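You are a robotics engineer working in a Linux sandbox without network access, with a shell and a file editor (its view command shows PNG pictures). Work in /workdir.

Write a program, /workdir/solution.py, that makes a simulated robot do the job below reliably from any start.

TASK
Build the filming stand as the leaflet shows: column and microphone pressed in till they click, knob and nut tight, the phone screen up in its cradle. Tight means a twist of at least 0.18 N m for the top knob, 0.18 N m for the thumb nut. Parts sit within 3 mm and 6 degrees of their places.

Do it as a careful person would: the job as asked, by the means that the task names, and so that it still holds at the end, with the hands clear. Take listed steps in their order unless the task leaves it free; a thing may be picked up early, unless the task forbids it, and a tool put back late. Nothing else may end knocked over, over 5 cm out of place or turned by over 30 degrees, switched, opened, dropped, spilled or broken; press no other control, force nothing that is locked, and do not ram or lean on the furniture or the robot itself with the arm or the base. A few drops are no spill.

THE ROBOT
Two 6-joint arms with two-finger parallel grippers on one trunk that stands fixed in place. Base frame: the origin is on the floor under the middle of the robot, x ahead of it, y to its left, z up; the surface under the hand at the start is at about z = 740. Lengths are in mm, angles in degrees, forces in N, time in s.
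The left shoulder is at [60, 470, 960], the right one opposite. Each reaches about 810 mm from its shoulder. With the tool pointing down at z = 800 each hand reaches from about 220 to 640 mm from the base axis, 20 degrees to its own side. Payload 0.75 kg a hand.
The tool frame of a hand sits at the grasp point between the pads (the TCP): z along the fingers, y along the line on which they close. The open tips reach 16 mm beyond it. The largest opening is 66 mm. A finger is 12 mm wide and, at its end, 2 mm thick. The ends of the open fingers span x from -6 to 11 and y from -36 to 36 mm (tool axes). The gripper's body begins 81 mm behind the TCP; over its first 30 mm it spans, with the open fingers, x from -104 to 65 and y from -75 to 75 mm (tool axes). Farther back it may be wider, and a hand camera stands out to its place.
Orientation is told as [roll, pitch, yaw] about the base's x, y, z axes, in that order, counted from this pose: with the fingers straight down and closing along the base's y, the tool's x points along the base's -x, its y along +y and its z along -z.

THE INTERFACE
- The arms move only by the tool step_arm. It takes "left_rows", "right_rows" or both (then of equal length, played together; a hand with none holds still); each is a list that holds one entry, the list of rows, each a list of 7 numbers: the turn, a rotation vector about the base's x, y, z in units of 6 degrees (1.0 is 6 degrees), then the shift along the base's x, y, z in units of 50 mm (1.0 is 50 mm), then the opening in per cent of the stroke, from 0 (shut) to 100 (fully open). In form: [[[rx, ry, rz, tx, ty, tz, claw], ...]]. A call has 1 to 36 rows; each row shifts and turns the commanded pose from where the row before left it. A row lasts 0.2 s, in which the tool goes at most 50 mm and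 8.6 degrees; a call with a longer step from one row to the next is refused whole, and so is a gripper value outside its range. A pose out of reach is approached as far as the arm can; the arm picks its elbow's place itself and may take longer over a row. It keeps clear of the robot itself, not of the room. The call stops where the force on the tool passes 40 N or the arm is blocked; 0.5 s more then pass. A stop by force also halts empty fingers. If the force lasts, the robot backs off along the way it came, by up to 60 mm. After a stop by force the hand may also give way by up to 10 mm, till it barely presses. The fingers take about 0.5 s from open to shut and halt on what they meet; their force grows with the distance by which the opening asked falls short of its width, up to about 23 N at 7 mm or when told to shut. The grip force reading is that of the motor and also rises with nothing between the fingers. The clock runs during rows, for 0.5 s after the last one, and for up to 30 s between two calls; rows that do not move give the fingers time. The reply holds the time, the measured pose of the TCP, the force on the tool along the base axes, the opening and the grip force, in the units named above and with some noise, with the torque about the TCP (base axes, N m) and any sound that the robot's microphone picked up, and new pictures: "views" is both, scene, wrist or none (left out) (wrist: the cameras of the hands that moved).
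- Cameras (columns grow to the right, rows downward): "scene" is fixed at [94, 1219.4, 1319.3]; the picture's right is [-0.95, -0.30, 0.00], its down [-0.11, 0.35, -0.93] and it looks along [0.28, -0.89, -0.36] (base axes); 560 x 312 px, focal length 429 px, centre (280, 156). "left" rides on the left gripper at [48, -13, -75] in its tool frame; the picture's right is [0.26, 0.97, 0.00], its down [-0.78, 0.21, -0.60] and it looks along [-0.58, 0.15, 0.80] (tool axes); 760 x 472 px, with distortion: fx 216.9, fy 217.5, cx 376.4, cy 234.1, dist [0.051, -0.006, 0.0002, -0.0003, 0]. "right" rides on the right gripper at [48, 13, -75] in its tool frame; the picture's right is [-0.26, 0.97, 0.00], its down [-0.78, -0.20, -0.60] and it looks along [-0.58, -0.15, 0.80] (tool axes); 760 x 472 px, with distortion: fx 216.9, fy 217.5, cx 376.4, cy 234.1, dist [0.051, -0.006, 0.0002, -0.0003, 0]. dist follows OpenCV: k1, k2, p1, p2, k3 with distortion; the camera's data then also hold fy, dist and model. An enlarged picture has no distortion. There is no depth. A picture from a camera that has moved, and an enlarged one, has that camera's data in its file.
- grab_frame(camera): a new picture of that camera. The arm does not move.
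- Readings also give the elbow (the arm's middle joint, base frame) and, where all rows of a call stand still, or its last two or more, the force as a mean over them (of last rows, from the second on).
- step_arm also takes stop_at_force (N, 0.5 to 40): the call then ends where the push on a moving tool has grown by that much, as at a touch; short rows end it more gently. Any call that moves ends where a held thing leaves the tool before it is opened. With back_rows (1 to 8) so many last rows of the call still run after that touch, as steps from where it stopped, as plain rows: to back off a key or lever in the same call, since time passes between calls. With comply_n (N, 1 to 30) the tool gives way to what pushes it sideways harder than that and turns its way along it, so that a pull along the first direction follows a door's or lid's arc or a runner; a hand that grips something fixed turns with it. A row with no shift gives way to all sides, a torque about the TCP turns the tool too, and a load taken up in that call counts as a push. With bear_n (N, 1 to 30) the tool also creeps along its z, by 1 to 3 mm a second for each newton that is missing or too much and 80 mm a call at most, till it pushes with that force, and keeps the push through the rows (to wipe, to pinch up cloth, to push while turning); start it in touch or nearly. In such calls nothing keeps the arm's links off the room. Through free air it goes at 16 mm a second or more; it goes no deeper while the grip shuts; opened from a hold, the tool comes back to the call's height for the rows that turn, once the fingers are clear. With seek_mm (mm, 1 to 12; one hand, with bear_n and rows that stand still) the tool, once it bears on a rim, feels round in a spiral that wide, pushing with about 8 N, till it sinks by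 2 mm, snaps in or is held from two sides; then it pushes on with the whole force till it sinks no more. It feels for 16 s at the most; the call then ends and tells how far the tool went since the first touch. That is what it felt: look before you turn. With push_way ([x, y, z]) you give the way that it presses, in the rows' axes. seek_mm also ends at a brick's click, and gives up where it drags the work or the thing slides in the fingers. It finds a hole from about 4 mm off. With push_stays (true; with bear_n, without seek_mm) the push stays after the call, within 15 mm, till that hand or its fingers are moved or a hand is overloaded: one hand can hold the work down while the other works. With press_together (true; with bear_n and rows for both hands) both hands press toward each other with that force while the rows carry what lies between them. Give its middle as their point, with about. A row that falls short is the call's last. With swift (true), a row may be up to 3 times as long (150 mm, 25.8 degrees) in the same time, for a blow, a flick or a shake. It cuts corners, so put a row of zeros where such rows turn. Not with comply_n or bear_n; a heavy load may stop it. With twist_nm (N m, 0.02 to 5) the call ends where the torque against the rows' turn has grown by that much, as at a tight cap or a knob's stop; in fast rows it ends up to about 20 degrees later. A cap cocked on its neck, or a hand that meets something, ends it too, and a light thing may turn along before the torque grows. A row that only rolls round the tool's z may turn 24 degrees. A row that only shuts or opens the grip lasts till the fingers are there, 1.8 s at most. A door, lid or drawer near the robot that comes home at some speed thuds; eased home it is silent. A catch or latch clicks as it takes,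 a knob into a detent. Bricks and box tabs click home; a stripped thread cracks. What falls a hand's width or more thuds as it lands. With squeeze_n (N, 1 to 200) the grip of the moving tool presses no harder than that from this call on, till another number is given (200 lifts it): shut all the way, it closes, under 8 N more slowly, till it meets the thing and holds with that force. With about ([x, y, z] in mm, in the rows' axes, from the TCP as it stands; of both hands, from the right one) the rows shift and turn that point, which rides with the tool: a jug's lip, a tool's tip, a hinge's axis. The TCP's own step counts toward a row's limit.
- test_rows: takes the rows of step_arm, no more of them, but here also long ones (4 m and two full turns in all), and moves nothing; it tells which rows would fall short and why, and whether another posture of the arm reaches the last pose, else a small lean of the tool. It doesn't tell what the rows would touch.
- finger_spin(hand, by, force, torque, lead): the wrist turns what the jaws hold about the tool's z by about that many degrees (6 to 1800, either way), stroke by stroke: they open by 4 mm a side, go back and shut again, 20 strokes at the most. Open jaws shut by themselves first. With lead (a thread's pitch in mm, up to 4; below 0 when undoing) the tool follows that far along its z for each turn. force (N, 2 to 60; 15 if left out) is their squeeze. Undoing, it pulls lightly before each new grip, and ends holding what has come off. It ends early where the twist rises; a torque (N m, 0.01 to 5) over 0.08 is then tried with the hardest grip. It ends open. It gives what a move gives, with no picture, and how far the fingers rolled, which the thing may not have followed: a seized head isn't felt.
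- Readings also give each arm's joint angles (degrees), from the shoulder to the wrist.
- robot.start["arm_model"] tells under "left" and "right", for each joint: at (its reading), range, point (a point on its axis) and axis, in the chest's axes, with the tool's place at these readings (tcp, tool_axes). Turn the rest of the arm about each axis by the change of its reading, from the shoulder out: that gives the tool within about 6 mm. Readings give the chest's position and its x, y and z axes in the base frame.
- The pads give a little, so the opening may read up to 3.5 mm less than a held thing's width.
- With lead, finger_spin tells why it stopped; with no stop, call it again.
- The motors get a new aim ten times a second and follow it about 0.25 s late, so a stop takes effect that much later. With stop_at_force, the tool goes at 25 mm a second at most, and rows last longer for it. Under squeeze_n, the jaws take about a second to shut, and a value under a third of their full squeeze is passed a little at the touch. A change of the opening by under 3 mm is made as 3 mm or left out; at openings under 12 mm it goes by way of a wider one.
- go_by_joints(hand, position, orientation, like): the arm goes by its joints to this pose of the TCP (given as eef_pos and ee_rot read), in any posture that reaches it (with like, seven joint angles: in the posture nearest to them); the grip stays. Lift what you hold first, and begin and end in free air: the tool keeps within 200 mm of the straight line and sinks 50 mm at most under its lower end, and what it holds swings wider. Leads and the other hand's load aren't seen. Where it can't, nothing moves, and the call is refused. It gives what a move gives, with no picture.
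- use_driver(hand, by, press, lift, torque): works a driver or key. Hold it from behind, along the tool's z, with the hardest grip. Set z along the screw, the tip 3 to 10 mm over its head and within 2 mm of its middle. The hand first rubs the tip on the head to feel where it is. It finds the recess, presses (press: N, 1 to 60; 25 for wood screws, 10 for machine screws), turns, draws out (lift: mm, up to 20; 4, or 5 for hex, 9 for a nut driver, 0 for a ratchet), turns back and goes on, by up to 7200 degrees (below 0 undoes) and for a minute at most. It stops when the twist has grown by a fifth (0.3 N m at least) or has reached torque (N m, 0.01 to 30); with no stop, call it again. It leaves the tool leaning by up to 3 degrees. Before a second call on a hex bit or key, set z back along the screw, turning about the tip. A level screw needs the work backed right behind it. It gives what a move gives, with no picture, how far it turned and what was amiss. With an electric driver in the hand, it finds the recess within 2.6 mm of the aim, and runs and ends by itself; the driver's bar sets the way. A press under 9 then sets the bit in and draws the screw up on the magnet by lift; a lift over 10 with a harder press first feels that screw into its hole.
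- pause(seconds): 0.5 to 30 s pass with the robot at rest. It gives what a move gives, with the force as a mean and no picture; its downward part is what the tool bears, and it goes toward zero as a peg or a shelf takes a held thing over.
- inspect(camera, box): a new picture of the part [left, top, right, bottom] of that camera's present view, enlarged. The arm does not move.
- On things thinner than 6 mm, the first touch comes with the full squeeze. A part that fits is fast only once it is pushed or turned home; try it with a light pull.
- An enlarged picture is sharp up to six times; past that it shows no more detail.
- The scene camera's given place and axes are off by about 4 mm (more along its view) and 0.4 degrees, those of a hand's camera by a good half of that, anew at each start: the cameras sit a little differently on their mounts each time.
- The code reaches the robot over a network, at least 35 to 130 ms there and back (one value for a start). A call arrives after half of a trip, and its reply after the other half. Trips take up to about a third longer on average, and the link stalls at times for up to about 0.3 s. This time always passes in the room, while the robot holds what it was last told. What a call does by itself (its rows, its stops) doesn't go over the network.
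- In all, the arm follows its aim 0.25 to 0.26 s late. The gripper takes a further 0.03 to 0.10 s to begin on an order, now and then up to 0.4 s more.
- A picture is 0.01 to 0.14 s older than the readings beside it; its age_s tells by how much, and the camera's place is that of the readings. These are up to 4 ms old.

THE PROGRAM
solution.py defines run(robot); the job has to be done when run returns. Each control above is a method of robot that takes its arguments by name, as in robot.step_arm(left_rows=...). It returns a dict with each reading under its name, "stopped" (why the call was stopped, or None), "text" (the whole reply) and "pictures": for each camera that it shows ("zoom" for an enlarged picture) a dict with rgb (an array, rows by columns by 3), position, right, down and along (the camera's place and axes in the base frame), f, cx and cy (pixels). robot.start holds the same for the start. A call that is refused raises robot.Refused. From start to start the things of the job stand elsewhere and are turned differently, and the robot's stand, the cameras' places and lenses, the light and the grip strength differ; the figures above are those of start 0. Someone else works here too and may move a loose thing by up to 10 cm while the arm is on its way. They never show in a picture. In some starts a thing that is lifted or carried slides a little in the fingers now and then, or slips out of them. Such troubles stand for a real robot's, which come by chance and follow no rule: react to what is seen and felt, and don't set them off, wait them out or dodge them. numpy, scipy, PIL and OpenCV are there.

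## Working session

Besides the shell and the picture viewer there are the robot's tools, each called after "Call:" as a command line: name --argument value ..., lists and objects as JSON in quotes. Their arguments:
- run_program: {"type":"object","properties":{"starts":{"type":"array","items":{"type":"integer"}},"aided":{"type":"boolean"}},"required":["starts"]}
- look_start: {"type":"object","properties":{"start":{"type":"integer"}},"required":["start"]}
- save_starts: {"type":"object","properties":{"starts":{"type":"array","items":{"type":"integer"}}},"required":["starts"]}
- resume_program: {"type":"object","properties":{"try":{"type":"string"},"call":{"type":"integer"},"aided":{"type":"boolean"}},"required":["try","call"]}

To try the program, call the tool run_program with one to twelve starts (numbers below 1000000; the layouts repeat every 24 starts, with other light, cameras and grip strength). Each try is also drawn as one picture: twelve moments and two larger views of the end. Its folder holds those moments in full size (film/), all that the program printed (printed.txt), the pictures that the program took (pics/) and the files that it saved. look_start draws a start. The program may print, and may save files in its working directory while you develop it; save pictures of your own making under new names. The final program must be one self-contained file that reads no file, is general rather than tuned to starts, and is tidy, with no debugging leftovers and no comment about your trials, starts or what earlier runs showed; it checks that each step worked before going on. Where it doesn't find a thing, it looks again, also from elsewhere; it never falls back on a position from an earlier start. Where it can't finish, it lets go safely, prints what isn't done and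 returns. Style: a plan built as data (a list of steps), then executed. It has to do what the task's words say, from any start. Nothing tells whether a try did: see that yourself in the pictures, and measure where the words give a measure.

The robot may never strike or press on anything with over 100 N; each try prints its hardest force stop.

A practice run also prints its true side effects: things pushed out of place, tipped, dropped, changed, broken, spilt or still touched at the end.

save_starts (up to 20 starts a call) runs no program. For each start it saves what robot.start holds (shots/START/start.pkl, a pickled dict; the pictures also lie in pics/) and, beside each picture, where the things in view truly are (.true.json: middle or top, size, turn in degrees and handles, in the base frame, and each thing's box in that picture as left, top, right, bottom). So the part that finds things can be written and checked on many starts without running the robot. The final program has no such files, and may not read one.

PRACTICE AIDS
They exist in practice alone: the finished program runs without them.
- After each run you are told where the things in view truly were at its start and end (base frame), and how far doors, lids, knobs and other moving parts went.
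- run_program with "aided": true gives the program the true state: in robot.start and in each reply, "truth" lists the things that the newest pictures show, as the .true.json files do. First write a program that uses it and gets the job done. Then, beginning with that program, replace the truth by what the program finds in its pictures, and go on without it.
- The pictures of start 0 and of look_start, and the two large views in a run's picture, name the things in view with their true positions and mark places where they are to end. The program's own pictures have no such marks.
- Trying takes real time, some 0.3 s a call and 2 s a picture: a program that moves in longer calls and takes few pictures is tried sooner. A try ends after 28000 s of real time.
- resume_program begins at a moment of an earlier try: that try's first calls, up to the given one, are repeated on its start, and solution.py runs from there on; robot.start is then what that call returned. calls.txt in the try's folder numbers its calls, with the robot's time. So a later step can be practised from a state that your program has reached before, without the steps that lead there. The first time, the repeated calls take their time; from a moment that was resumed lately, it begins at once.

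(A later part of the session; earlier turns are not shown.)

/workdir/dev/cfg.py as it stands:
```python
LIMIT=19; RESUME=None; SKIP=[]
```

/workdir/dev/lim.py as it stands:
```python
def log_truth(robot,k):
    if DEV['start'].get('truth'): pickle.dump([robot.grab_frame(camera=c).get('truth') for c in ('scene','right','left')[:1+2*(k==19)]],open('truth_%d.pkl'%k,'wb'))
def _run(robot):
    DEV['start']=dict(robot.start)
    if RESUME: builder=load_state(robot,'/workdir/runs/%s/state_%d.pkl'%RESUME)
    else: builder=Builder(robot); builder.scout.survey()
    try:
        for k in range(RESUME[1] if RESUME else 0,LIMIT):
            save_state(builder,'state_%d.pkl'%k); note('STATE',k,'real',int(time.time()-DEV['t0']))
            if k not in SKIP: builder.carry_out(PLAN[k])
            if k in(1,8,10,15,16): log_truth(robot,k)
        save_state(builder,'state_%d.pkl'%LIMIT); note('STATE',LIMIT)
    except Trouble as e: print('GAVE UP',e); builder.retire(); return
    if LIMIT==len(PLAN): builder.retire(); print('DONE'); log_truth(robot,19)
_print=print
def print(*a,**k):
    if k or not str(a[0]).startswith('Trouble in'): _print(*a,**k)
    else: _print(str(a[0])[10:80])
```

```bash
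cd /workdir && cat src/g_room.py src/f_mat.py
```

```text
# ---------------------------------------------------------------------------
# The room: what stands where, and ways through it
# ---------------------------------------------------------------------------
BACK_OFF, LIFT = 45.0, 40.0


def cheapest(costs, surcharge, slack=0.0, most=None):
    """The index of the least cost plus surcharge(index), which is dear to reckon; None if all are infinite.

    One that is within slack of the least will do, and so will the best of the most likely ones."""
    least, choice = np.inf, None
    for i in np.argsort(costs)[:most]:
        if not costs[i] + slack < least:
            break
        total = costs[i] + surcharge(i)
        if total < least:
            least, choice = total, i
    return choice


def crowding(room, least, ample, price):
    """The cost of so little room: nothing where it is ample, the price at the least, infinite below that."""
    return np.where(room >= least, price * ((ample - np.minimum(room, ample)) / (ample - least)) ** 2, np.inf)


def strain(q):
    """The cost of a posture: infinite out of reach, and rising near the joints' limits."""
    room = np.minimum(q - JOINT_LOW, JOINT_HIGH - q) / (10, 12.5, 14, 40, 16, 25)
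    return np.where(leeway(q) > 0, np.maximum(1 - room, 0) ** 2 @ (20, 35, 20, 20, 20, 20), np.inf)


def travel_length(a, b):
    """About how many millimetres the hand's parts go from one posture to another."""
    return np.linalg.norm((a - b) * (8, 8, 7, 4, 4, 3), axis=-1)


def exposure(places):
    """The cost of carrying a thing through these places, by how far it could fall and how near to the table's edge."""
    heights, inside = places[:, 2].clip(1), places[:, 0] - TABLE_FRONT
    return heights / 40 + 40 * np.clip(1 - (inside - 20) / (0.6 * heights), 0, 1)


class Room:
    # Ways out of a tight place: so far up, toward the shoulder and back along the tool
    LIFTS = ((0, 0, 0), (40, 0, 0), (10, 0, 50), (90, 0, 0), (70, 20, 70), (160, 0, 0), (160, 60, 0), (140, 40, 90),
             (250, 130, 0), (320, 240, 0))

    def __init__(self, arms):
        self.arms = arms
        self.table, self.wall = Body("table", TABLE_SHAPE), Body("wall", WALL_SHAPE)
        self.stand = Body("stand", STAND_SHAPE)
        self.things, self.built, self.shunned = [Body("unseen", UNSEEN_SHAPE)], [], []

    def locate_stand(self):
        right, left = sorted(self.arms, key=lambda arm: -arm.sign)
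        across = left.root[:3, 3] - right.root[:3, 3]
        T = spin(2, np.degrees(np.arctan2(-across[0], across[1])))
        self.stand.T = shifted(T, right.root[:3, 3] - apply(T, right.shoulder[:3, 3]))

    @property
    def standing(self):
        return [body for body in self.things if all(body is not arm.held for arm in self.arms)]

    def obstacles(self, but=None):
        return [self.table, self.wall, self.stand] + [body for body in self.standing if body is not but]

    def loose(self, kind):
        return [body for body in self.things if body.name == kind and body not in self.built]

    def seat(self, step):
        """A step's host, and the pose in which its part is to sit."""
        host = next(body for body in self.built if body.name == step.host)
        return host, host.world @ pose(step.seat)

    def lift_for(self, part, least=LIFT):
        """How far a part has to rise to be free of what it sits in or on."""
        lifts = least + np.arange(0, 200, 10)
        free = clearance([(part.shape, shifted(part.world, np.outer(lifts, Z)))], self.obstacles(part), 7) > 6
        return lifts[free.argmax()]

    def raised(self, arm, q, height, pull, back):
        """The posture with the tool drawn back, higher and nearer to the shoulder, or nearer still if it must be."""
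        T = arm.frames(q)[-1] @ pose(-back * Z)
        inward = unit((arm.root[:3, 3] - T[:3, 3]) * (1, 1, 0))
        options = arm.joints(shifted(T, height * Z + np.outer(pull + np.arange(0, 300, 10), inward)))
        options = options[options[:, 2] > min(q[2], JOINT_LOW[2] + 6) - 1]
        if height == 0 or not len(options):
            return q
        lifted = np.clip(options[0], JOINT_LOW, JOINT_HIGH)
        if np.abs(lifted - q)[[3, 5]].max() > 60:
            lifted[3:] = q[3:]
        return lifted

    def room_for(self, arm, q, opening, cap=30):
        return clearance(arm.movers(q, opening, arm.load), self.obstacles() + arm.other.bodies, cap)

    def way_out(self, arm, q, is_free):
        """Postures from q on, found by groping at random, to one from which the arm can rise freely."""
        ways, latest = [[q]], [q]
        for aim in np.random.default_rng(0).uniform(JOINT_LOW, JOINT_HIGH, (500, 6)):
            if latest and is_free(latest[-1], self.raised(arm, latest[-1], *self.LIFTS[-2])):
                return latest
            way = ways[travel_length(np.array([way[-1] for way in ways]), aim).argmin()]
            step = way[-1] + (aim - way[-1]) * 40 / travel_length(aim, way[-1])
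            latest = way + [step] if is_free(way[-1], step) else []
            ways += [latest] * bool(latest)
        return [q]

    def route(self, arm, goal, opening):
        """A way from the arm's posture to the goal, lifted at either end as far as need be; the fingers change to
        the opening on its middle leg. Returns its postures, and the opening and the room in each."""
        ends = ((arm.q, arm.width), (goal, opening))
        allowances = [(q, self.room_for(arm, q, width)[0] - 1.5) for q, width in ends]

        @cache
        def leg(a, b, openings, least=6.5):
            """Near an end that is tight itself, less than the least room will do."""
            path = np.linspace(a, b, int(travel_length(np.array(a), b) / 22) + 2)
            room = np.min([self.room_for(arm, path, each) for each in set(openings)], 0)
            needed = np.min([start + travel_length(path, q) / 10 for q, start in allowances], 0).clip(None, least)
            costs = 0.25 * (30 - room) ** 2 + (exposure(arm.frames(path)[-1][:, :3, 3]) if arm.held else 0)
            return path, np.full(len(path), openings[-1]), room, costs[1:].sum() if all(room >= needed) else np.inf

        def legs(out, into):
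            stations = [tuple(q) for q in out + into]
            openings = [arm.width] * len(out) + [opening] * len(into)
            return map(leg, stations, stations[1:], zip(openings, openings[1:]))

        def danger(i):
            total = 0
            for *_, cost in legs(*routes[i]):
                total += cost
                if total == np.inf:
                    break
            return total

        def escape(q, width, least):
            return self.way_out(arm, q, lambda a, b: leg(tuple(a), tuple(b), (width,), least)[-1] < np.inf)

        for least in (None, 14, 6.5):
            first, last = (escape(*end, least) if least else [end[0]] for end in ends)
            lifted = [[self.raised(arm, way[-1], *lift) for lift in self.LIFTS] for way in (first, last)]
            routes = [([*first, a], [b, *last[::-1]]) for a in lifted[0] for b in lifted[1]]
            choice = cheapest([travel_length(np.diff(a + b, axis=0), 0).sum() for a, b in routes], danger, 40)
            if choice is not None:
                return map(np.concatenate, list(zip(*legs(*routes[choice])))[:3])
        raise Blocked(f"there is no free way for the {arm.side} arm")

    def travel(self, arm, goal, opening=Arm.STROKE):
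        """Takes the arm to a posture: swiftly where there is room, slowly near things and at both ends."""
        if leeway(goal) < -4:
            raise Blocked(f"the {arm.side} arm can't reach that far")
        if arm.astray:
            arm.sync()
        arm.trim = np.eye(4)
        path, openings, room = self.route(arm, goal, arm.width if arm.held else opening)
        lengths = travel_length(path[1:], path[:-1])
        gone = np.concatenate([[0], np.cumsum(lengths)])
        pace = np.minimum(np.interp(room, (8, 30), (16, 55)), 16 + 0.4 * np.minimum(gone, gone[-1] - gone))
        rows = paced(np.column_stack([path, openings]), lengths / np.minimum(pace[1:], pace[:-1]))
        arm.follow(rows[:, :6], openings=None if arm.held else rows[:, 6])

    def vantage(self, arm, points, hiders, keep_off=(), across=None, ranges=(170, 230, 300, 380)):
        """A posture in which the arm's camera sees the points well, from across that direction if one is given.

        keep_off: shapes with their poses, which the arm must leave room for."""
        middle, mount = points.mean(0), arm.camera.T
        turns = aimed(*np.meshgrid(np.arange(0, 360, 15), np.arange(-15, 76, 15))).reshape(-1, 4, 4)
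        turns = np.vstack([turns, turns @ spin(2, 180)])
        marks = [apply(mount, unit((0, -rise, 1)) * distance) for rise in (0.3, 0.65) for distance in ranges]
        q = np.vstack([arm.q] + [arm.joints(shifted(turns, middle - apply(turns, mark))) for mark in marks])
        q = q[leeway(q) > 0]
        cameras = arm.frames(q)[-1] @ mount
        sights, local = middle - cameras[:, :3, 3], apply(inv(cameras), middle)
        distances, slant = np.linalg.norm(sights, axis=1), unit(sights)
        costs = strain(q) + np.abs(distances - ranges[0]) / 7 + np.minimum(travel_length(q, arm.q) / 50, 12)
        costs += np.where(unit(local) @ unit((0, -0.45, 1)) > 0.93, 0, np.inf) + 10 * (np.abs(q - arm.q).max(1) > 0)
        if across is None:
            costs += 80 * (1 + slant[:, 2])
        else:
            costs += 50 * (unit(slant[:, :2]) @ across[:2]) ** 2 + 60 * (slant[:, 2] + 0.55) ** 2
        obstacles = self.obstacles() + arm.other.bodies
        others = [Body("", shape, T) for shape, poses in keep_off for T in poses]

        def surcharge(i):
            unseen = hidden_from(cameras[i, :3, 3], points, hiders + arm.other.bodies).mean()
            movers = arm.movers(q[i], Arm.STROKE)
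            cost = 150 * unseen + crowding(clearance(movers, obstacles, 35), 15, 35, 30)[0]
            return cost + crowding(clearance(movers, others, 50), 25, 50, 30)[0] if np.isfinite(cost) else cost

        i = cheapest(costs, surcharge, 8, 500)
        return None if i is None else q[i]
# ---------------------------------------------------------------------------
# Finding the mat, which gives the world its frame and the arms their calibration
# ---------------------------------------------------------------------------
MAT_OUTLINE, MAT_GRID = Body("mat", mat_shape(False)), Body("mat", mat_shape(True))


def tones(rgb):
    """Brightness, blueness and redness, as logarithms."""
    r, g, b = np.moveaxis(np.log(np.asarray(rgb, np.float32) + 12), -1, 0)
    return np.stack([(r + g + b) / 3, b - r, (r + b) / 2 - g], -1)


def blue_and_wood(view):
    """Which pixels have the colour of the mat, and which that of the table."""
    light, blue, red = np.moveaxis(tones(cv2.GaussianBlur(view.rgb, (0, 0), 1)), -1, 0)
    least = np.interp(view.rgb.max(2), (215, 250), (0.22, 0.06))
    plain = (np.abs(blue) < 1.0) & (np.abs(red) < 0.14) & (light > 3.9)
    return plain & (blue > least), plain & (blue < -least)


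def align_with_mat(views, slopes, spread):
    """The unknowns that lay the views' blue pixels on the mat and their wood beside it, and how well they do.

    slopes: for each view, how its camera moves with the unknowns; spread: their covariance."""
    sights, factor = [], np.linalg.cholesky(spread)
    for view, slope in zip(views, slopes):
        uv = np.stack(np.meshgrid(*(np.arange(2, n, 6) for n in view.size)), -1).reshape(-1, 2)
        blue, wood = (mask[uv[:, 1], uv[:, 0]] for mask in blue_and_wood(view))
        keep = (np.abs(view.ground(uv)[:, :2]) < MAT_HALF + 120).all(1) & (blue | wood)
        sights.append((view.camera.place, view.rays(uv)[keep], blue[keep], slope @ factor))

    def chances(x, softness):
        result = []
        for eye, rays, blue, slope in sights:
            step = slope @ x
            turned, eye = rays @ turn(step[3:]).T, eye + step[:3]
            beyond = np.abs(eye[:2] - turned[:, :2] * (eye[2] / np.minimum(turned[:, 2:], -0.02))) - MAT_HALF
            result.append(0.5 + np.where(blue, -0.47, 0.47) * np.tanh(np.maximum(*beyond.T) / softness))
        return np.concatenate(result)

    x = np.zeros(len(spread))
    for softness in (20, 7, 3):
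        x = minimize(lambda x: x @ x / 2 - 0.2 * np.log(chances(x, softness)).sum(), x, method="BFGS",
                     options={"gtol": 0.1, "maxiter": 30}).x
    blue = np.concatenate([sight[2] for sight in sights])
    return factor @ x, float((chances(x, 3)[blue] > 0.5).sum() / (blue.sum() + 30))


def mat_in(picture):
    """The mat's pose in the robot's frame, roughly; None if the picture doesn't show it."""
    view = View(picture, Body("camera", None, camera_pose(picture)))
    grid = np.stack(np.meshgrid(np.arange(150, 900, 5), np.arange(-800, 800, 5), [MAT_HEIGHT]), -1)[:, :, 0]
    uv = view.project(grid)
    blue = view.sample(blue_and_wood(view)[0].astype(np.float32), uv)
    score = cv2.blur(np.where(view.inside(uv), blue - 0.1, 0), (60, 160), borderType=cv2.BORDER_CONSTANT)
    mat = pose(grid[np.unravel_index(score.argmax(), score.shape)])
    view.camera.T = inv(mat) @ camera_pose(picture)
    lever = np.vstack([np.radians(np.cross(Z, view.camera.place))[:, None], Z[:, None]])
    step, share = align_with_mat([view], [np.eye(6)], np.diag([30, 40, 2, 0.15, 0.15, 0.15]) ** 2 + 9 * lever @ lever.T)
    seen = camera_pose(picture) @ inv(nudged(view.camera.T, step))
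    return pose((*seen[:2, 3], MAT_HEIGHT), spin(2, yaw_of(seen))) if share > 0.4 else None


def calibrate_on_mat(arm, shots):
    """Calibrates an arm by the mat's edges and grid; returns how many of its shots agree with the result."""
    for shot in shots:
        shot.camera.T = arm.camera_at(shot.q, arm.errors)
    arm.errors = arm.errors + align_with_mat([shot.views[0] for shot in shots],
                                             [arm.camera_slopes(shot.q) for shot in shots], np.diag(arm.DOUBT ** 2))[0]
    for radii in ((8, 5, 3, 2, 1), (4, 2, 1)):
        arm.fixes = []
        for shot in shots:
            shot.camera.T = arm.camera_at(shot.q, arm.errors)
            share = fit(shot.views, [MAT_GRID], {shot.camera: [5] * 3 + [1] * 3}, [], radii)[MAT_GRID][0]
            if share > 0.1:
                arm.fixes.append((shot.q, shot.camera.T, 4 * shot.camera.doubt))
        arm.calibrate()
    return sum(norm(gap(arm.camera_at(q, arm.errors), T)[:3]) < 2 for q, T, _ in arm.fixes)
```

```bash
cd /workdir && cat src/c_vision.py src/h_search.py
```

```text
# ---------------------------------------------------------------------------
# Vision: shapes are fitted to the edges in one or more pictures
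# ---------------------------------------------------------------------------
LOGARITHMS = np.log(np.arange(256, dtype=np.float32) + 25)


class Body:
    """A rigid thing with a pose T in its parent's frame (the base frame if it has none)."""

    def __init__(self, name, shape, T=None, parent=None):
        self.name, self.shape, self.parent = name, shape, parent
        self.T, self.doubt = np.eye(4) if T is None else T, None

    @property
    def world(self):
        return self.T if self.parent is None else self.parent.world @ self.T

    @property
    def place(self):
        return self.world[:3, 3]

    def chain(self):
        return [self] + (self.parent.chain() if self.parent else [])

    def attach(self, parent):
        self.T = self.world if parent is None else inv(parent.world) @ self.world
        self.parent = parent


def hidden_from(eye, points, bodies):
    result = np.zeros(len(points), bool)
    for body in bodies:
        if body.shape.corners and not result.all():
            back = inv(body.world)
            result[~result] = body.shape.hides(apply(back, points[~result]), apply(back, eye), body.shape.halo)
    return result


class View:
    """A picture, taken by a camera body whose axes are right, down and along."""

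    def __init__(self, picture, camera):
        self.camera, self.rgb = camera, np.ascontiguousarray(picture["rgb"], np.uint8)
        self.f = np.array([picture["f"], picture.get("fy", picture["f"])], float)
        self.centre = np.array([picture["cx"], picture["cy"]], float)
        self.k = np.array(picture.get("dist", np.zeros(5)), float)
        self.size = np.array(self.rgb.shape[1::-1])
        self.blinders, self.paints = [], None

    @lru_cache(maxsize=12)
    def level(self, blur):
        return cv2.GaussianBlur(cv2.LUT(self.rgb, LOGARITHMS), (0, 0), 0.7 * blur)

    def pixels(self, local):
        """Pixels of points in the camera's frame; those far outside the field go off the picture."""
        flat = local[..., :2] / np.maximum(local[..., 2:], 1e-3)
        r2 = np.minimum((flat ** 2).sum(-1, keepdims=True), 5.0)
        return flat * (1 + self.k[0] * r2 + self.k[1] * r2 ** 2) * self.f + self.centre

    def project(self, points):
        return self.pixels(apply(inv(self.camera.world), points))

    def rays(self, uv):
        flat = cv2.undistortPoints((uv - self.centre) / self.f, np.eye(3), self.k)[:, 0]
        return np.hstack([flat, np.ones((len(flat), 1))]) @ self.camera.world[:3, :3].T

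    def ground(self, uv):
        """Where the pixels' rays meet the level of the mat."""
        rays, eye = self.rays(uv), self.camera.place
        return eye - rays * (eye[2] / np.minimum(rays[:, 2:], -0.02))

    def inside(self, uv, margin=2.0):
        return ((uv > margin) & (uv < self.size - 1 - margin)).all(-1)

    def sample(self, image, uv):
        uv = uv.astype(np.float32)
        return cv2.remap(image, uv[..., 0], uv[..., 1], cv2.INTER_LINEAR, borderMode=cv2.BORDER_REPLICATE)

    def hidden(self, points, bodies):
        return hidden_from(self.camera.place, points, bodies + self.blinders)

    def edges(self, body, hiders, spacing=4.0):
        """The body's edge points that should show: own-frame points, tangents, kinds."""
        T = body.world
        points, tangents, kinds = body.shape.outline(apply(inv(T), self.camera.place))
        to_camera = inv(self.camera.world) @ T
        local = apply(to_camera, points)
        uv = self.pixels(local)
        pace = np.linalg.norm(self.pixels(local + 0.1 * tangents @ to_camera[:3, :3].T) - uv, axis=1) * 10
        keep = np.flatnonzero(self.inside(uv, 4) & (local[:, 2] > 15) & (pace * local[:, 2] > 0.2 * self.f[0]))
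        travelled = np.floor(np.cumsum(pace[keep] * body.shape.spacing) / spacing)
        keep = keep[np.diff(travelled, prepend=-1) > 0]
        keep = keep[~self.hidden(apply(T, points[keep]), [body] + [b for b in hiders if b is not body])]
        return points[keep], tangents[keep], kinds[keep]

    def normals(self, body, points, tangents):
        to_camera = inv(self.camera.world) @ body.world
        local = apply(to_camera, points)
        uv = self.pixels(local)
        way = unit(self.pixels(local + 0.1 * tangents @ to_camera[:3, :3].T) - uv)
        return uv, np.stack([-way[:, 1], way[:, 0]], 1), local[:, 2]

    def response(self, uv, normal, kind, stride, reach):
        """How much of an edge (or a bright line) lies at each of 2 * reach + 1 strides along the normals."""
        offsets = np.arange(-reach - 2, reach + 3)[None, :, None] * stride
        along = np.stack([normal[:, 1], -normal[:, 0]], 1)[:, None] * min(stride, 2.0)
        track = uv[:, None] + offsets * normal[:, None]
        image = self.level(2 ** int(max(0, np.round(np.log2(stride)))))
        profile = sum(self.sample(image, track + k * along) for k in (-2, -1, 0, 1, 2)) / 5
        if kind == LINE:
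            grey = profile.mean(2)
            return 3 * np.maximum(np.minimum(grey[:, 2:-2] - grey[:, :-4], grey[:, 2:-2] - grey[:, 4:]), 0), profile
        change = profile[:, 3:-1] - profile[:, 1:-3]
        grey = change.mean(2, keepdims=True)
        return np.sqrt(grey[..., 0] ** 2 + 3 * ((change - grey) ** 2).mean(2)), profile


class Trace:
    """Where a view shows edges near those of a body as it is now believed to lie."""
    REACH, PEAKS = 9, 4

    def __init__(self, view, body, edges, kind, radius):
        self.view, self.body = view, body
        self.points, self.tangents = edges
        uv, self.normal, depth = view.normals(body, *edges)
        self.scale = view.f[0] / depth
        scale = np.median(self.scale)
        self.radius = radius * scale
        self.stride = max(0.8, self.radius / self.REACH, (0.45 if kind == LINE else 0.12) * scale)
        response, _ = view.response(uv, self.normal, kind, self.stride, self.REACH)
        left, mid, right = response[:, :-2], response[:, 1:-1], response[:, 2:]
        strength = np.where((mid > left) & (mid >= right), mid, 0)
        best = np.argsort(-strength, axis=1)[:, :self.PEAKS]
        exact = best + 1 - self.REACH + np.take_along_axis(
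            0.5 * (left - right) / np.minimum(left - 2 * mid + right, -1e-9), best, 1).clip(-0.5, 0.5)
        self.strength = np.take_along_axis(strength, best, 1)
        self.trust = self.strength ** 2 / (self.strength ** 2 + 0.04 ** 2)
        self.marks = (uv * self.normal).sum(1)[:, None] + exact * self.stride
        self.grain = np.hypot(0.4 * self.stride, 0.15 * self.scale)

    def misses(self):
        world = apply(self.body.world, self.points)
        uv = self.view.project(world)
        return world, uv, self.marks - (uv * self.normal).sum(1)[:, None]

    def matched(self):
        """For each point, whether a clear edge lies on it."""
        close = np.abs(self.misses()[2]) < 2 * self.grain[:, None]
        return (close & (self.strength > 0.03)).any(1)

    def equations(self, width, nodes):
        world, uv, miss = self.misses()
        sigma = np.maximum(width * self.radius, self.grain)[:, None]
        likely = self.trust * (0.05 + np.minimum(self.strength, 0.3)) * np.exp(-0.5 * (miss / sigma) ** 2)
        share = likely / (likely.sum(1, keepdims=True) + 0.015)
        weight = share.sum(1)
        mean = (share * miss).sum(1) / (weight + 1e-9)
        slope = np.stack([((self.view.project(world + 0.01 * axis) - uv) * self.normal).sum(1) * 100
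                          for axis in (X, Y, Z)], 1)
        J = np.zeros((len(world), 6 * len(nodes)))
        for sign, chain in ((1, self.body.chain()), (-1, self.view.camera.chain())):
            for i, node in enumerate(nodes):
                if node in chain:
                    axes = node.parent.world[:3, :3] if node.parent else np.eye(3)
                    J[:, 6 * i:6 * i + 3] += sign * slope @ axes
                    J[:, 6 * i + 3:6 * i + 6] += sign * np.radians(np.cross(world - node.place, slope)) @ axes
        return J, mean, weight / (6 * self.grain * sigma[:, 0])


def traces_of(views, bodies, hiders, radius):
    traces = []
    for view in views:
        for body in bodies:
            points, tangents, kinds = view.edges(body, hiders)
            for kind in (STEP, LINE):
                chosen = kinds == kind
                if chosen.sum() >= 3:
                    traces.append(Trace(view, body, (points[chosen], tangents[chosen]), kind, radius))
    return traces


def fit(views, bodies, free, hiders, radii=(4, 2, 1), priors=None):
    """Moves the free bodies ({body: six standard deviations}) till the bodies' edges lie on the pictures' edges.

    radii: how far from where they are believed to be (mm) edges are sought, round by round.
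    Returns for each body the share and the number of its points that found an edge; a free body's doubt becomes
    the covariance of its pose."""
    nodes = list(free)
    means = [(priors or {}).get(node, node.T).copy() for node in nodes]
    stiffness = 1 / np.concatenate([np.asarray(free[node], float) for node in nodes] or [[]]) ** 2
    traces = []
    for radius in radii:
        traces = traces_of(views, bodies, hiders, radius)
        for width in (0.5, 0.4, 0.3, 0.2, 0.15, 0.1) if nodes else ():
            H = np.diag(stiffness)
            g = stiffness * np.concatenate([gap(node.T, mean) for node, mean in zip(nodes, means)])
            for trace in traces:
                J, miss, weight = trace.equations(width, nodes)
                H += J.T @ (J * weight[:, None])
                g += J.T @ (miss * weight)
            spread = np.linalg.inv(H)
            for i, (node, step) in enumerate(zip(nodes, (spread @ g).reshape(-1, 6))):
                node.T, node.doubt = nudged(node.T, step), spread[6 * i:6 * i + 6, 6 * i:6 * i + 6]
    found = {body: np.concatenate([t.matched() for t in traces if t.body is body] or [[]]) for body in bodies}
    return {body: (float(hits.mean()) if len(hits) else 0.0, int(hits.sum())) for body, hits in found.items()}
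# ---------------------------------------------------------------------------
# Finding parts
# ---------------------------------------------------------------------------
# Each paint's tones against those of the mat: means, then standard deviations
PAINTS = {
    "mat": ((-0.1, 0.0, 0.0), (0.4, 0.08, 0.03)), "wood": ((-0.1, -0.68, -0.03), (0.4, 0.15, 0.035)),
    "pale": ((0.15, -0.3, 0.02), (0.22, 0.08, 0.03)), "dark": ((-0.75, -0.23, 0.04), (0.33, 0.11, 0.03)),
    "orange": ((-0.25, -1.15, 0.03), (0.3, 0.3, 0.06)), "brass": ((-0.25, -0.95, -0.2), (0.3, 0.28, 0.07)),
    "red": ((-0.55, -1.0, 0.4), (0.35, 0.35, 0.16)),
}


def paints_in(view, uv):
    """The chance of each paint at these pixels."""
    if view.paints is None:
        tone, blue = tones(cv2.GaussianBlur(view.rgb, (0, 0), 0.8)), blue_and_wood(view)[0]
        tone -= np.median(tone[blue], 0) if blue.sum() > 2000 else np.float32((5.2, 0.32, -0.02))
        odds = np.stack([(1 + (((tone - np.float32(mean)) / np.float32(spread)) ** 2).sum(-1) / 8) ** -5.5
                         for mean, spread in PAINTS.values()], -1)
        view.paints = np.uint8(255 * odds / (odds.sum(-1, keepdims=True) + 0.003) + 0.5)
    return view.sample(view.paints, uv) / np.float32(255)


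def paint_at(kind, points):
    layers = KINDS[kind][0]
    return np.array([list(PAINTS).index(name) for name in layers])[np.searchsorted(list(layers.values()), points[:, 2])]


def ground_at(points, base=None):
    """The height of what a thing would rest on there."""
    height = np.interp((np.abs(points[..., :2]) - MAT_HALF).max(-1), (0, 25), (0, TABLE_LEVEL))
    if base is None:
        return height
    return np.where(np.abs((points[..., :2] - base.place[:2]) @ base.world[:2, :2]).max(-1) < 84, 11.7, height)


def resting(kind, tilts):
    """The pose in which a part so tilted lies on level ground with its middle over the origin."""
    T, shape = spin(0, tilts[0]) @ spin(1, tilts[1]), SHAPES[kind]
    return shifted(T, -np.append(apply(T, shape.middle)[:2], apply(T, shape.hull)[:, 2].min()))


def leaning(body):
    """Poses in which the body would lean over the mat's edge, if it lies on that."""
    middle = apply(body.world, body.shape.middle)
    beyond = np.abs(middle[:2]) - MAT_HALF
    if abs(beyond.max()) > body.shape.radius + 3 or body.shape.radius > 50:
        return []
    outward = np.sign(middle) * (X, Y)[beyond.argmax()]
    return [pose(middle - Z, turn(np.cross(Z, outward) * angle)) @ pose(-middle) @ body.world for angle in (12, 25, 40)]


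def paint_share(body, views, hiders):
    """How well the body's paints agree with the views."""
    skin, agreement = apply(body.world, body.shape.skin), [[0.0]]
    for view in views:
        shown = view.inside(view.project(skin)) & ~view.hidden(skin, [body] + hiders)
        if shown.any():
            chances = paints_in(view, view.project(skin[shown])[None])[0]
            agreement.append(chances[np.arange(len(chances)), paint_at(body.name, body.shape.skin[shown])])
    return float(np.concatenate(agreement).mean())


def merit_of(score):
    """How well a fit went, from 0 to 1, by the share and the number of its points that found an edge."""
    share, count = score
    return share * count / (count + 15)


def thinned(count, most):
    return np.linspace(0, count - 1, min(count, most)).astype(int)


class Search:
    """Finds parts in shots: first on plans of the edges and paints that the views agree on, then by a fit."""
    CELL, LAYER = 2.5, 4.0

    def __init__(self, shots, known):
        self.shots, self.known, self.layers = shots, known, {}
        self.base = next((body for body in known if body.name == "base"), None)
        self.grid = np.stack(np.meshgrid(np.arange(-230, 320, self.CELL), np.arange(-600, 600, self.CELL),
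                                         indexing="ij"), -1)
        self.ground = ground_at(self.grid, self.base)

    def layer(self, index):
        """At a height over the ground: the edges' direction (its angle doubled), then the chance of each paint."""
        if index not in self.layers:
            points = np.dstack([self.grid, self.ground + index * self.LAYER])
            total, weights = 0, 0.02
            for shot in self.shots:
                view, ray = shot.views[0], shot.camera.place - points
                uv, square = view.project(points), (ray ** 2).sum(-1)
                weight = np.minimum(300 * ray[..., 2].clip(0) / square, 1) ** 3 * view.inside(uv)
                weight = weight.astype(np.float32) * view.sample(shot.open, uv / 4)
                plan = view.sample(view.level(1), uv)
                gx, gy = (cv2.Sobel(plan, -1, *order) / 4 for order in ((0, 1), (1, 0)))
                xx, yy, xy = (gx * gx).mean(-1), (gy * gy).mean(-1), (gx * gy).mean(-1)
                edges = np.dstack([xx - yy, 2 * xy]) / (xx + yy + 0.1 ** 2)[..., None]
                total = total + weight[..., None] * np.dstack([edges, paints_in(view, uv)])
                weights = weights + weight
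            self.layers[index] = np.moveaxis(total / weights[..., None], -1, 0).astype(np.float32, order="C")
        return self.layers[index]

    def guesses(self, kind, T, count):
        """The likeliest poses for a part that rests like T, with their scores."""
        shape, back = SHAPES[kind], inv(T)
        eyes = apply(back, circle(450, 1000, n=6))
        points, tangents, kinds = shape.outline(apply(back, 1000 * Z))
        tangents = tangents @ T[:3, :3].T
        shown = np.mean([~shape.hides(points, eye, -0.35) for eye in eyes], 0) > 0.7
        chosen = np.flatnonzero(shown & (np.abs(tangents[:, 2]) < 0.4) & (kinds == STEP))
        chosen = chosen[thinned(len(chosen), 70)]
        faces = shape.skin[np.all([~shape.hides(shape.skin, eye, -0.35) for eye in eyes], 0)]
        faces = faces[np.argsort(-cKDTree(points).query(faces)[0].clip(0, 4), kind="stable")[:len(faces) // 2]]
        faces = faces[thinned(len(faces), 20)]
        marks, paints = apply(T, np.vstack([points[chosen], faces])), paint_at(kind, faces)
        layers = [self.layer(index) for index in np.round(marks[:, 2] / self.LAYER).astype(int)]
        tinted = np.mean([layer[2 + paint] for layer, paint in zip(layers[len(chosen):], paints)], 0)
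        size = int(shape.radius / self.CELL)
        cells = np.argwhere(cv2.blur(tinted, (size, size)) > 0.06)
        flat, width = cells @ (tinted.shape[1], 1), tinted.shape[1]
        period = KINDS[kind][1] if tilt_of(T) < 5 else 360
        bearings, found = np.degrees(np.arctan2(tangents[chosen, 1], tangents[chosen, 0])), []
        for yaw in np.linspace(0, period, max(1, int(period * shape.radius / 250)), endpoint=False):
            offsets = np.round(apply(spin(2, yaw), marks)[:, :2] / self.CELL).astype(int) @ (width, 1)
            edge, tint = np.zeros((2, len(cells)), np.float32)
            for layer, offset, angle in zip(layers, offsets, np.radians(2 * (bearings + yaw))):
                for channel, factor in enumerate((np.cos(angle), np.sin(angle))):
                    edge -= np.float32(factor) * layer[channel].take(flat + offset, mode="clip")
            for layer, offset, paint in zip(layers[len(chosen):], offsets[len(chosen):], paints):
                tint += layer[2 + paint].take(flat + offset, mode="clip")
            score = (edge / len(chosen)).clip(0) * (0.15 + tint / len(faces))
            found += [(score[i], *cells[i], yaw) for i in np.argsort(-score)[:150]]
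        kept = []
        for score, i, j, yaw in sorted(found, reverse=True):
            if all(np.hypot(i - a, j - b) > 4 or abs(wrap(yaw - c, period or 1)) > 25 for _, a, b, c in kept):
                kept.append((score, i, j, yaw))
                if len(kept) == count:
                    break
        return [(score, shifted(spin(2, yaw), (*self.grid[i, j], self.ground[i, j])) @ T) for score, i, j, yaw in kept]

    def leaflet(self):
        """The leaflet. It stands on the edge, as long as its foot, that has wood before it and paper behind it."""
        across, wood = self.layer(0)[[0, 2 + list(PAINTS).index("wood")]]
        spots = np.stack(np.meshgrid(np.arange(165, 300, 2), np.arange(-150, 250, 10), [0]), -1).reshape(-1, 3)
        poses = shifted(spin(2, np.arange(-15, 15.5)), spots[:, None]).reshape(-1, 4, 4)

        def along_foot(plan, x):
            points = apply(poses, x * X + np.outer(np.linspace(-200, 200, 21), Y))[..., :2]
            cells = ((points - self.grid[0, 0]) / self.CELL).round().astype(int)
            return plan[cells[..., 0].clip(0, len(plan) - 1), cells[..., 1]].mean(1)

        scores = along_foot(across, 0) + along_foot(wood, -10) - along_foot(wood, 10)
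        body = Body("leaflet", SHAPES["leaflet"], poses[scores.argmax()])
        fit([shot.views[0] for shot in self.shots], [body], {body: (4, 8, 0.1, 0.1, 0.3, 1)}, [], (12, 6, 3, 2))
        return body

    def overlaps(self, body):
        core = body.shape.middle + 0.7 * (body.shape.skin - body.shape.middle)
        points = apply(body.world, core)
        return any((other.shape.distance(apply(inv(other.world), points), 1) < -1).mean() > 0.25
                   for other in self.known if not other.name.endswith("rest"))

    def rate(self, body):
        """Fits the body to the nearest shots; returns its merit there."""
        middle = apply(body.world, body.shape.middle)
        shots = [shot for shot in self.shots if shot.sees(middle, self.known)]
        shots = sorted(shots, key=lambda shot: norm(shot.camera.place - middle))[:5]
        views = [shot.views[int(shot.views[1].inside(shot.views[1].project(middle), 15))] for shot in shots]
        score = fit(views, [body], {body: (4, 4, 3, 4, 4, 4)}, self.known, (6, 4, 2, 1))[body]
        return merit_of(score) * min(1, paint_share(body, views, self.known) / 0.3)

    def find(self, kind, hints=()):
        """The thing of this kind that shows best, or None. hints: poses in which it may well be."""
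        usual, *others = [resting(kind, tilts) for tilts in KINDS[kind][2]]
        hints = [*hints, *(body.world @ pose(4 * Z) for body in self.known if body.name == kind + " rest")]
        rated = []

        def best_of(poses, count):
            bodies = [body for body in (Body(kind, SHAPES[kind], T) for T in poses) if not self.overlaps(body)]
            rated.extend((self.rate(body), body) for body in bodies[:count])
            return max(rated, key=lambda entry: entry[0], default=(0, None))

        for rests in ([usual] + [shifted(usual, 11.4 * Z)] * (kind == "phone"), others):
            guesses = sorted((guess for T in rests for guess in self.guesses(kind, T, 12)), key=lambda guess: -guess[0])
            merit, body = best_of(hints + [T for _, T in guesses], 4 + len(hints))
            if body and merit < 0.7:
                merit, body = best_of(leaning(body), 9)
            if merit > 0.55:
                break
        return body if merit > 0.4 else None
```

```bash
cd /workdir && cat build.sh dv.sh lg.sh; ls dev | head -100; df -h /workdir | tail -1; du -sh runs/* | tail -30; cat dev/hook*.py | head -150
```

```text
#!/bin/bash
# usage: build.sh [extra files]
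cd /workdir; python3 - "$@" <<'PY'
import sys,glob
open('solution.py','w').write('\n\n'.join(open(f).read().rstrip('\n')+'\n' for f in sorted(glob.glob('src/*.py'))+sys.argv[1:]))
PY
python3 -m py_compile solution.py && wc -l solution.py
#!/bin/bash
# usage: dv.sh LIMIT [RUN K] [skip list]
cd /workdir; if [ -n "$2" ] && [ "$2" != - ]; then R="('$2',$3)"; else R=None; fi
echo "LIMIT=$1; RESUME=$R; SKIP=[$4]" > dev/cfg.py; ./build.sh dev/hook.py dev/cfg.py dev/lim.py $5
#!/bin/bash
# usage: lg.sh RUN_startS [from call] [to call] [exclude regex]
grep -v "stock_up\|^  File\|^    \S\|^     *[~^]\|Traceback" /workdir/runs/$1/log.txt | awk -v a=${2:-0} -v b=${3:-99999} '$1+0>=a && $1+0<=b' | grep -Ev "${4:-zzzz}" | tr -s ' ' | sed 's/\[ /[/g; s/ \]/]/g' | cut -c1-${W:-190}
a3.py
ba1.pkl
ba1.py
ba2.pkl
ba2.py
c2.py
cache_0.pkl
cache_1.pkl
cache_13.pkl
cache_4.pkl
cache_5.pkl
cache_7.pkl
cache_8.pkl
cache_9.pkl
cal1.py
cfg.py
common.py
e1.py
e2.py
e3.py
ed.py
err1.py
err2.py
f1.py
found_0.pkl
found_1.pkl
found_13.pkl
found_4.pkl
found_5.pkl
found_7.pkl
found_8.pkl
found_9.pkl
fs.py
g1.py
g2.py
g3.py
grav.py
grav2.py
hook.py
hook_rec.py
k1.py
k2.py
k3.py
kp.py
leaf.py
leaf_a.png
leaf_b.png
leaf_b2.png
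lf.py
lf2.py
lf3.py
lib0.py
lib1.py
lim.py
m1.py
mock.py
o2.py
ortho.py
p1.py
p2.py
p9.py
plat.py
prep.py
pshapes.py
s1.py
scenes.png
sh.py
sheet.png
sheet.py
snaps.py
st.py
stress.sh
tab.py
thaw.py
top.py
why.py
x1.py
x10.py
x11.py
x12.py
x13.py
x14.py
x15.py
x16.py
x17.py
x18.py
x19.py
x2.py
x20.py
x21.py
x22.py
x23.py
x24.py
x25.py
x26.py
x27.py
x28.py
x3.py
x30.py
x4.py
/dev/vda        252G   13G   70G  15% /
304M	runs/031_start4
363M	runs/031_start5
289M	runs/031_start6
252M	runs/031_start7
267M	runs/031_start8
328M	runs/031_start9
222M	runs/032_start10
135M	runs/032_start11
80M	runs/032_start12
257M	runs/032_start14
269M	runs/032_start15
269M	runs/032_start16
275M	runs/032_start17
126M	runs/032_start18
305M	runs/032_start19
257M	runs/032_start20
232M	runs/032_start21
64M	runs/032_start22
294M	runs/036_start23
318M	runs/036_start312
278M	runs/036_start316
231M	runs/036_start321
181M	runs/036_start323
119M	runs/036_start324
370M	runs/036_start325
296M	runs/036_start330
289M	runs/036_start333
298M	runs/036_start334
302M	runs/036_start339
226M	runs/036_start999989

# ---- dev hooks
import pickle,time,traceback,os
from PIL import Image
np.set_printoptions(precision=2,suppress=True,linewidth=200)
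LOG=open('log.txt','w',buffering=1); DEV=dict(calls=0,t=0,n=0,t0=time.time(),fits=[],views=[])
def note(*a):
    print('%4d %5.0f'%(DEV['calls'],DEV['t']),*['%.2f'%x if isinstance(x,(float,np.floating)) else x for x in a],file=LOG)
class Spy:
    def __init__(s,r): s._r=r; s.start=r.start; s.Refused=r.Refused
    def __getattr__(s,n):
        def f(**k):
            DEV['calls']+=1; r=getattr(s._r,n)(**k); DEV['t']=r.get('time_s',DEV['t']); DEV['r']=r
            if n not in('inspect','grab_frame'):
                import re
                t=[l for l in re.sub(r"(left|right) joints allow a turn about the tool's z of: \[.*?\]|stops so far: \d+, the hardest at \d+ N","",r['text']).split('\n') if l.strip() and not l.startswith(('left_','right_','chest','time_s'))]
                if t: note('  >',*t)
            return r
        return f
def overlay(view,bodies,hiders,gamma=.7):
    im=(255*(view.rgb/255.)**gamma).astype(np.uint8)
    for t in traces_of([view],bodies,hiders,1):
        for q,m in zip(t.misses()[1],t.matched()): cv2.circle(im,(int(q[0]*16),int(q[1]*16)),13,(0,255,0) if m else (255,0,0),-1,cv2.LINE_AA,4)
    return im[::-1,::-1] if view.camera.world[2,1]>0 else im
def freeze(views,bodies,free,hiders,radii,priors):
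    ids={}
    def enc(b):
        if b is None: return None
        if id(b) not in ids:
            ids[id(b)]=[len(ids),None]; ids[id(b)][1]=(b.name,b.T.copy(),enc(b.parent),None if b.shape is None else float(b.shape.hull[:,1].mean()) if b.shape.corners else 0)
        return ids[id(b)][0]
    d=dict(views=[(cv2.imencode('.png',v.rgb)[1],v.f,v.centre,v.k,enc(v.camera),[enc(b) for b in v.blinders]) for v in views],bodies=[enc(b) for b in bodies],free={enc(b):s for b,s in free.items()},hiders=[enc(b) for b in hiders],radii=radii,priors={enc(b):T for b,T in (priors or {}).items()})
    d['nodes']=dict(ids.values()); return d
_fit=fit
def record(who,frozen,views,bodies,hiders,before,r):
    DEV['n']+=1; os.makedirs('fits',exist_ok=True); pickle.dump(frozen,open('fits/%03d.pkl'%DEV['n'],'wb'))
    note('fit%03d'%DEV['n'],who,' '.join('%s %.2f/%d'%(b.name[:6],*s) for b,s in r.items() if s[1] or len(r)<2),'|',' '.join('%s%s'%(b.name[:6],gap(T,b.T).round(1)) for b,T in before.items() if np.abs(gap(T,b.T)).max()>.6))
    if views:
        ims=[overlay(v,bodies,hiders) for v in views]; h=min(i.shape[0] for i in ims)
        Image.fromarray(np.hstack([i[:h] for i in ims])).save('fits/%03d.jpg'%DEV['n'],quality=85)
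def fit(views,bodies,free,hiders,radii=(4,2,1),priors=None):
    import sys
    who=sys._getframe(1).f_code.co_name; DEV['tries']=DEV.get('tries',0)+1
    if who in('rate','calibrate_on_mat','match'): return _fit(views,bodies,free,hiders,radii,priors)
    before={b:b.T for b in free}; frozen=freeze(views,bodies,free,hiders,radii,priors)
    r=_fit(views,bodies,free,hiders,radii,priors); record(who,frozen,views,bodies,hiders,before,r)
    return r
_match=Scout.match
def match(s,views,part,doubt,starts):
    import sys
    before={part:part.T}; frozen=freeze(views,[part],{part:doubt},s.room.things,(5,3,1.5,1),None); DEV['tries']=0
    found=_match(s,views,part,doubt,starts)
    record('%s x%d %s'%(sys._getframe(1).f_code.co_name,DEV['tries'],'' if found else 'LOST'),frozen,views,[part],s.room.things,before,_fit(views,[part],{},s.room.things,(1,)))
    return found
Scout.match=match
def desc(h):
    T=h.arm.frames(h.postures[0])[-1]; return '%s%.0f%s%s az%.0f c%.0f'%(h.arm.side[0],180-tilt_of(T),'u' if T[2,0]<0 else '^','d' if h.drop else '',np.degrees(np.arctan2(T[1,2],T[0,2])),h.cost)
def spy(cls,name,show):
    f=getattr(cls,name)
    def g(*a,**k):
        r=f(*a,**k); note(name,*show(r,*a,**k)); return r
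    setattr(cls,name,g)
spy(Builder,'choose',lambda r,s,step,*a,**k:('=====',step.part,r[0].place.round(),desc(r[1][0]),'|',desc(r[1][1]),apply(r[1][0].grasp,PINCH).round(),r[2]))
spy(Arm,'grip',lambda r,s,o:(o,s.width))
spy(Scout,'survey',lambda r,s:[a.errors.round(1) for a in s.room.arms])
spy(Scout,'seek',lambda r,s,shots:['stock_up',r,' '.join('%s%s'%(b.name[:5],b.place.round().astype(int)) for b in s.room.things)])
_init=Trouble.__init__
def _tinit(s,*a): _init(s,*a); note('TROUBLE',*a)
Trouble.__init__=_tinit
_run=run
def run(robot):
    try: _run(Spy(robot))
    except Exception: traceback.print_exc(file=LOG); print(traceback.format_exc()[-300:])
    note('real',time.time()-DEV['t0'],'cpu',time.process_time())

def save_state(b,name):
    B=b.room.things; ix=lambda x: None if x is None else B.index(x) if x in B else -1-[a.hand for a in b.room.arms].index(x)
    pickle.dump(dict(start=DEV['start'],calls=DEV['calls'],arms=[{k:getattr(a,k) for k in('told_root','errors','fixes','trim','aim','opening')}|dict(held=ix(a.held),lagstate=(a.lag.terms,a.lag.doubt)) for a in b.room.arms],
        things=[(x.name,x.T,ix(x.parent)) for x in B],built=[ix(x) for x in b.room.built],seats={ix(x):T for x,T in b.scout.seats.items()},foreseen=b.foreseen,clicks=sum(a.clicks for a in b.room.arms)-b.clicks),open(name,'wb'))
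def load_state(robot,path):
    d=pickle.load(open(path,'rb')); now=robot.start; robot.start=DEV['start']=d['start']; b=Builder(robot); DEV['calls']=d['calls']
    B=b.room.things=[Body(n,SHAPES[n],T) for n,T,_ in d['things']]; ob=lambda i: None if i is None else B[i] if i>=0 else b.room.arms[-1-i].hand
    for x,(_,_,p) in zip(B,d['things']): x.parent=ob(p)
    b.room.built=[B[i] for i in d['built']]; b.scout.seats={B[i]:T for i,T in d['seats'].items()}
    for a,s in zip(b.room.arms,d['arms']):
        a.__dict__.update({k:v for k,v in s.items() if k!='lag'}); a.lag.terms,a.lag.doubt=s.get('lagstate',(a.lag.terms,a.lag.doubt)); a.held=ob(s['held']); a.calibrate(); a.trim=s['trim']; a.read(now)
    b.placed=dict(zip([s for s in PLAN if s.action=='fit'],b.room.built[1:])); b.foreseen=d.get('foreseen',True); b.clicks=-d.get('clicks',0)
    if 'foreseen' not in d:
        B.append(Body('leaflet',SHAPES['leaflet'],pose((181,110,0))))
        for s,x in b.placed.items(): x.T=b.scout.seats[x]=pose(s.seat)
    b.room.locate_stand(); return b
def truth(arm,names=('top knob','stand base','thumb nut')):
    DEV['k']=DEV.get('k',0)+1
    if not DEV['start'].get('truth') or DEV['k']%3: return ''
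    T=arm.robot.grab_frame(camera=arm.side).get('truth') or []
    T=T['things'] if isinstance(T,dict) else T
    return [(t['name'][:9],t['centre'],t['yaw'],t['tilt']) for t in T if t['name'] in names]
SENDS=open('sends.pkl','wb')
_send=Arm.send
def _logged_send(s,aims,*a,**k):
    import sys
    f=sys._getframe(1); names=[]
    while f and len(names)<4: names.append(f.f_code.co_name); f=f.f_back
    rec=dict(side=s.side,aim0=s.aim.copy(),q0=s.q.copy(),aims=np.array(aims),held=s.held and s.held.name,who=names,tag=DEV.get('tag'),lag=s.lag.terms.copy())
    try: _send(s,aims,*a,**k)
    finally:
        pickle.dump(rec|dict(q=s.q.copy(),aim=s.aim.copy(),force=s.force,moment=DEV['r'][s.side+'_moment'],call=DEV['calls'],t=DEV['t']),SENDS); SENDS.flush()
Arm.send=_logged_send
_seek=Scout.seek
def seek(s,shots):
    import fcntl,gc,resource
    with open('/tmp/seek%d.lock'%(os.getpid()%2),'a') as f:
        fcntl.flock(f,fcntl.LOCK_EX); r=_seek(s,shots); View.level.cache_clear(); gc.collect()
    note('rss',resource.getrusage(0).ru_maxrss//1024); return r
Scout.seek=seek

# ---- dev hooks
import pickle,time
np.set_printoptions(precision=2,suppress=True,linewidth=200)
REC=[]
def record(arm,view,tag,**k):
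    REC.append(dict(side=arm.side,tag=tag,rgb=view.rgb,f=view.f,centre=view.centre,k=view.k,q=arm.q.copy(),width=arm.width,oq=arm.other.q.copy(),owidth=arm.other.width,cam=view.camera.world.copy(),**k))
def dump(name='rec.pkl'): pickle.dump(REC,open(name,'wb'))
```

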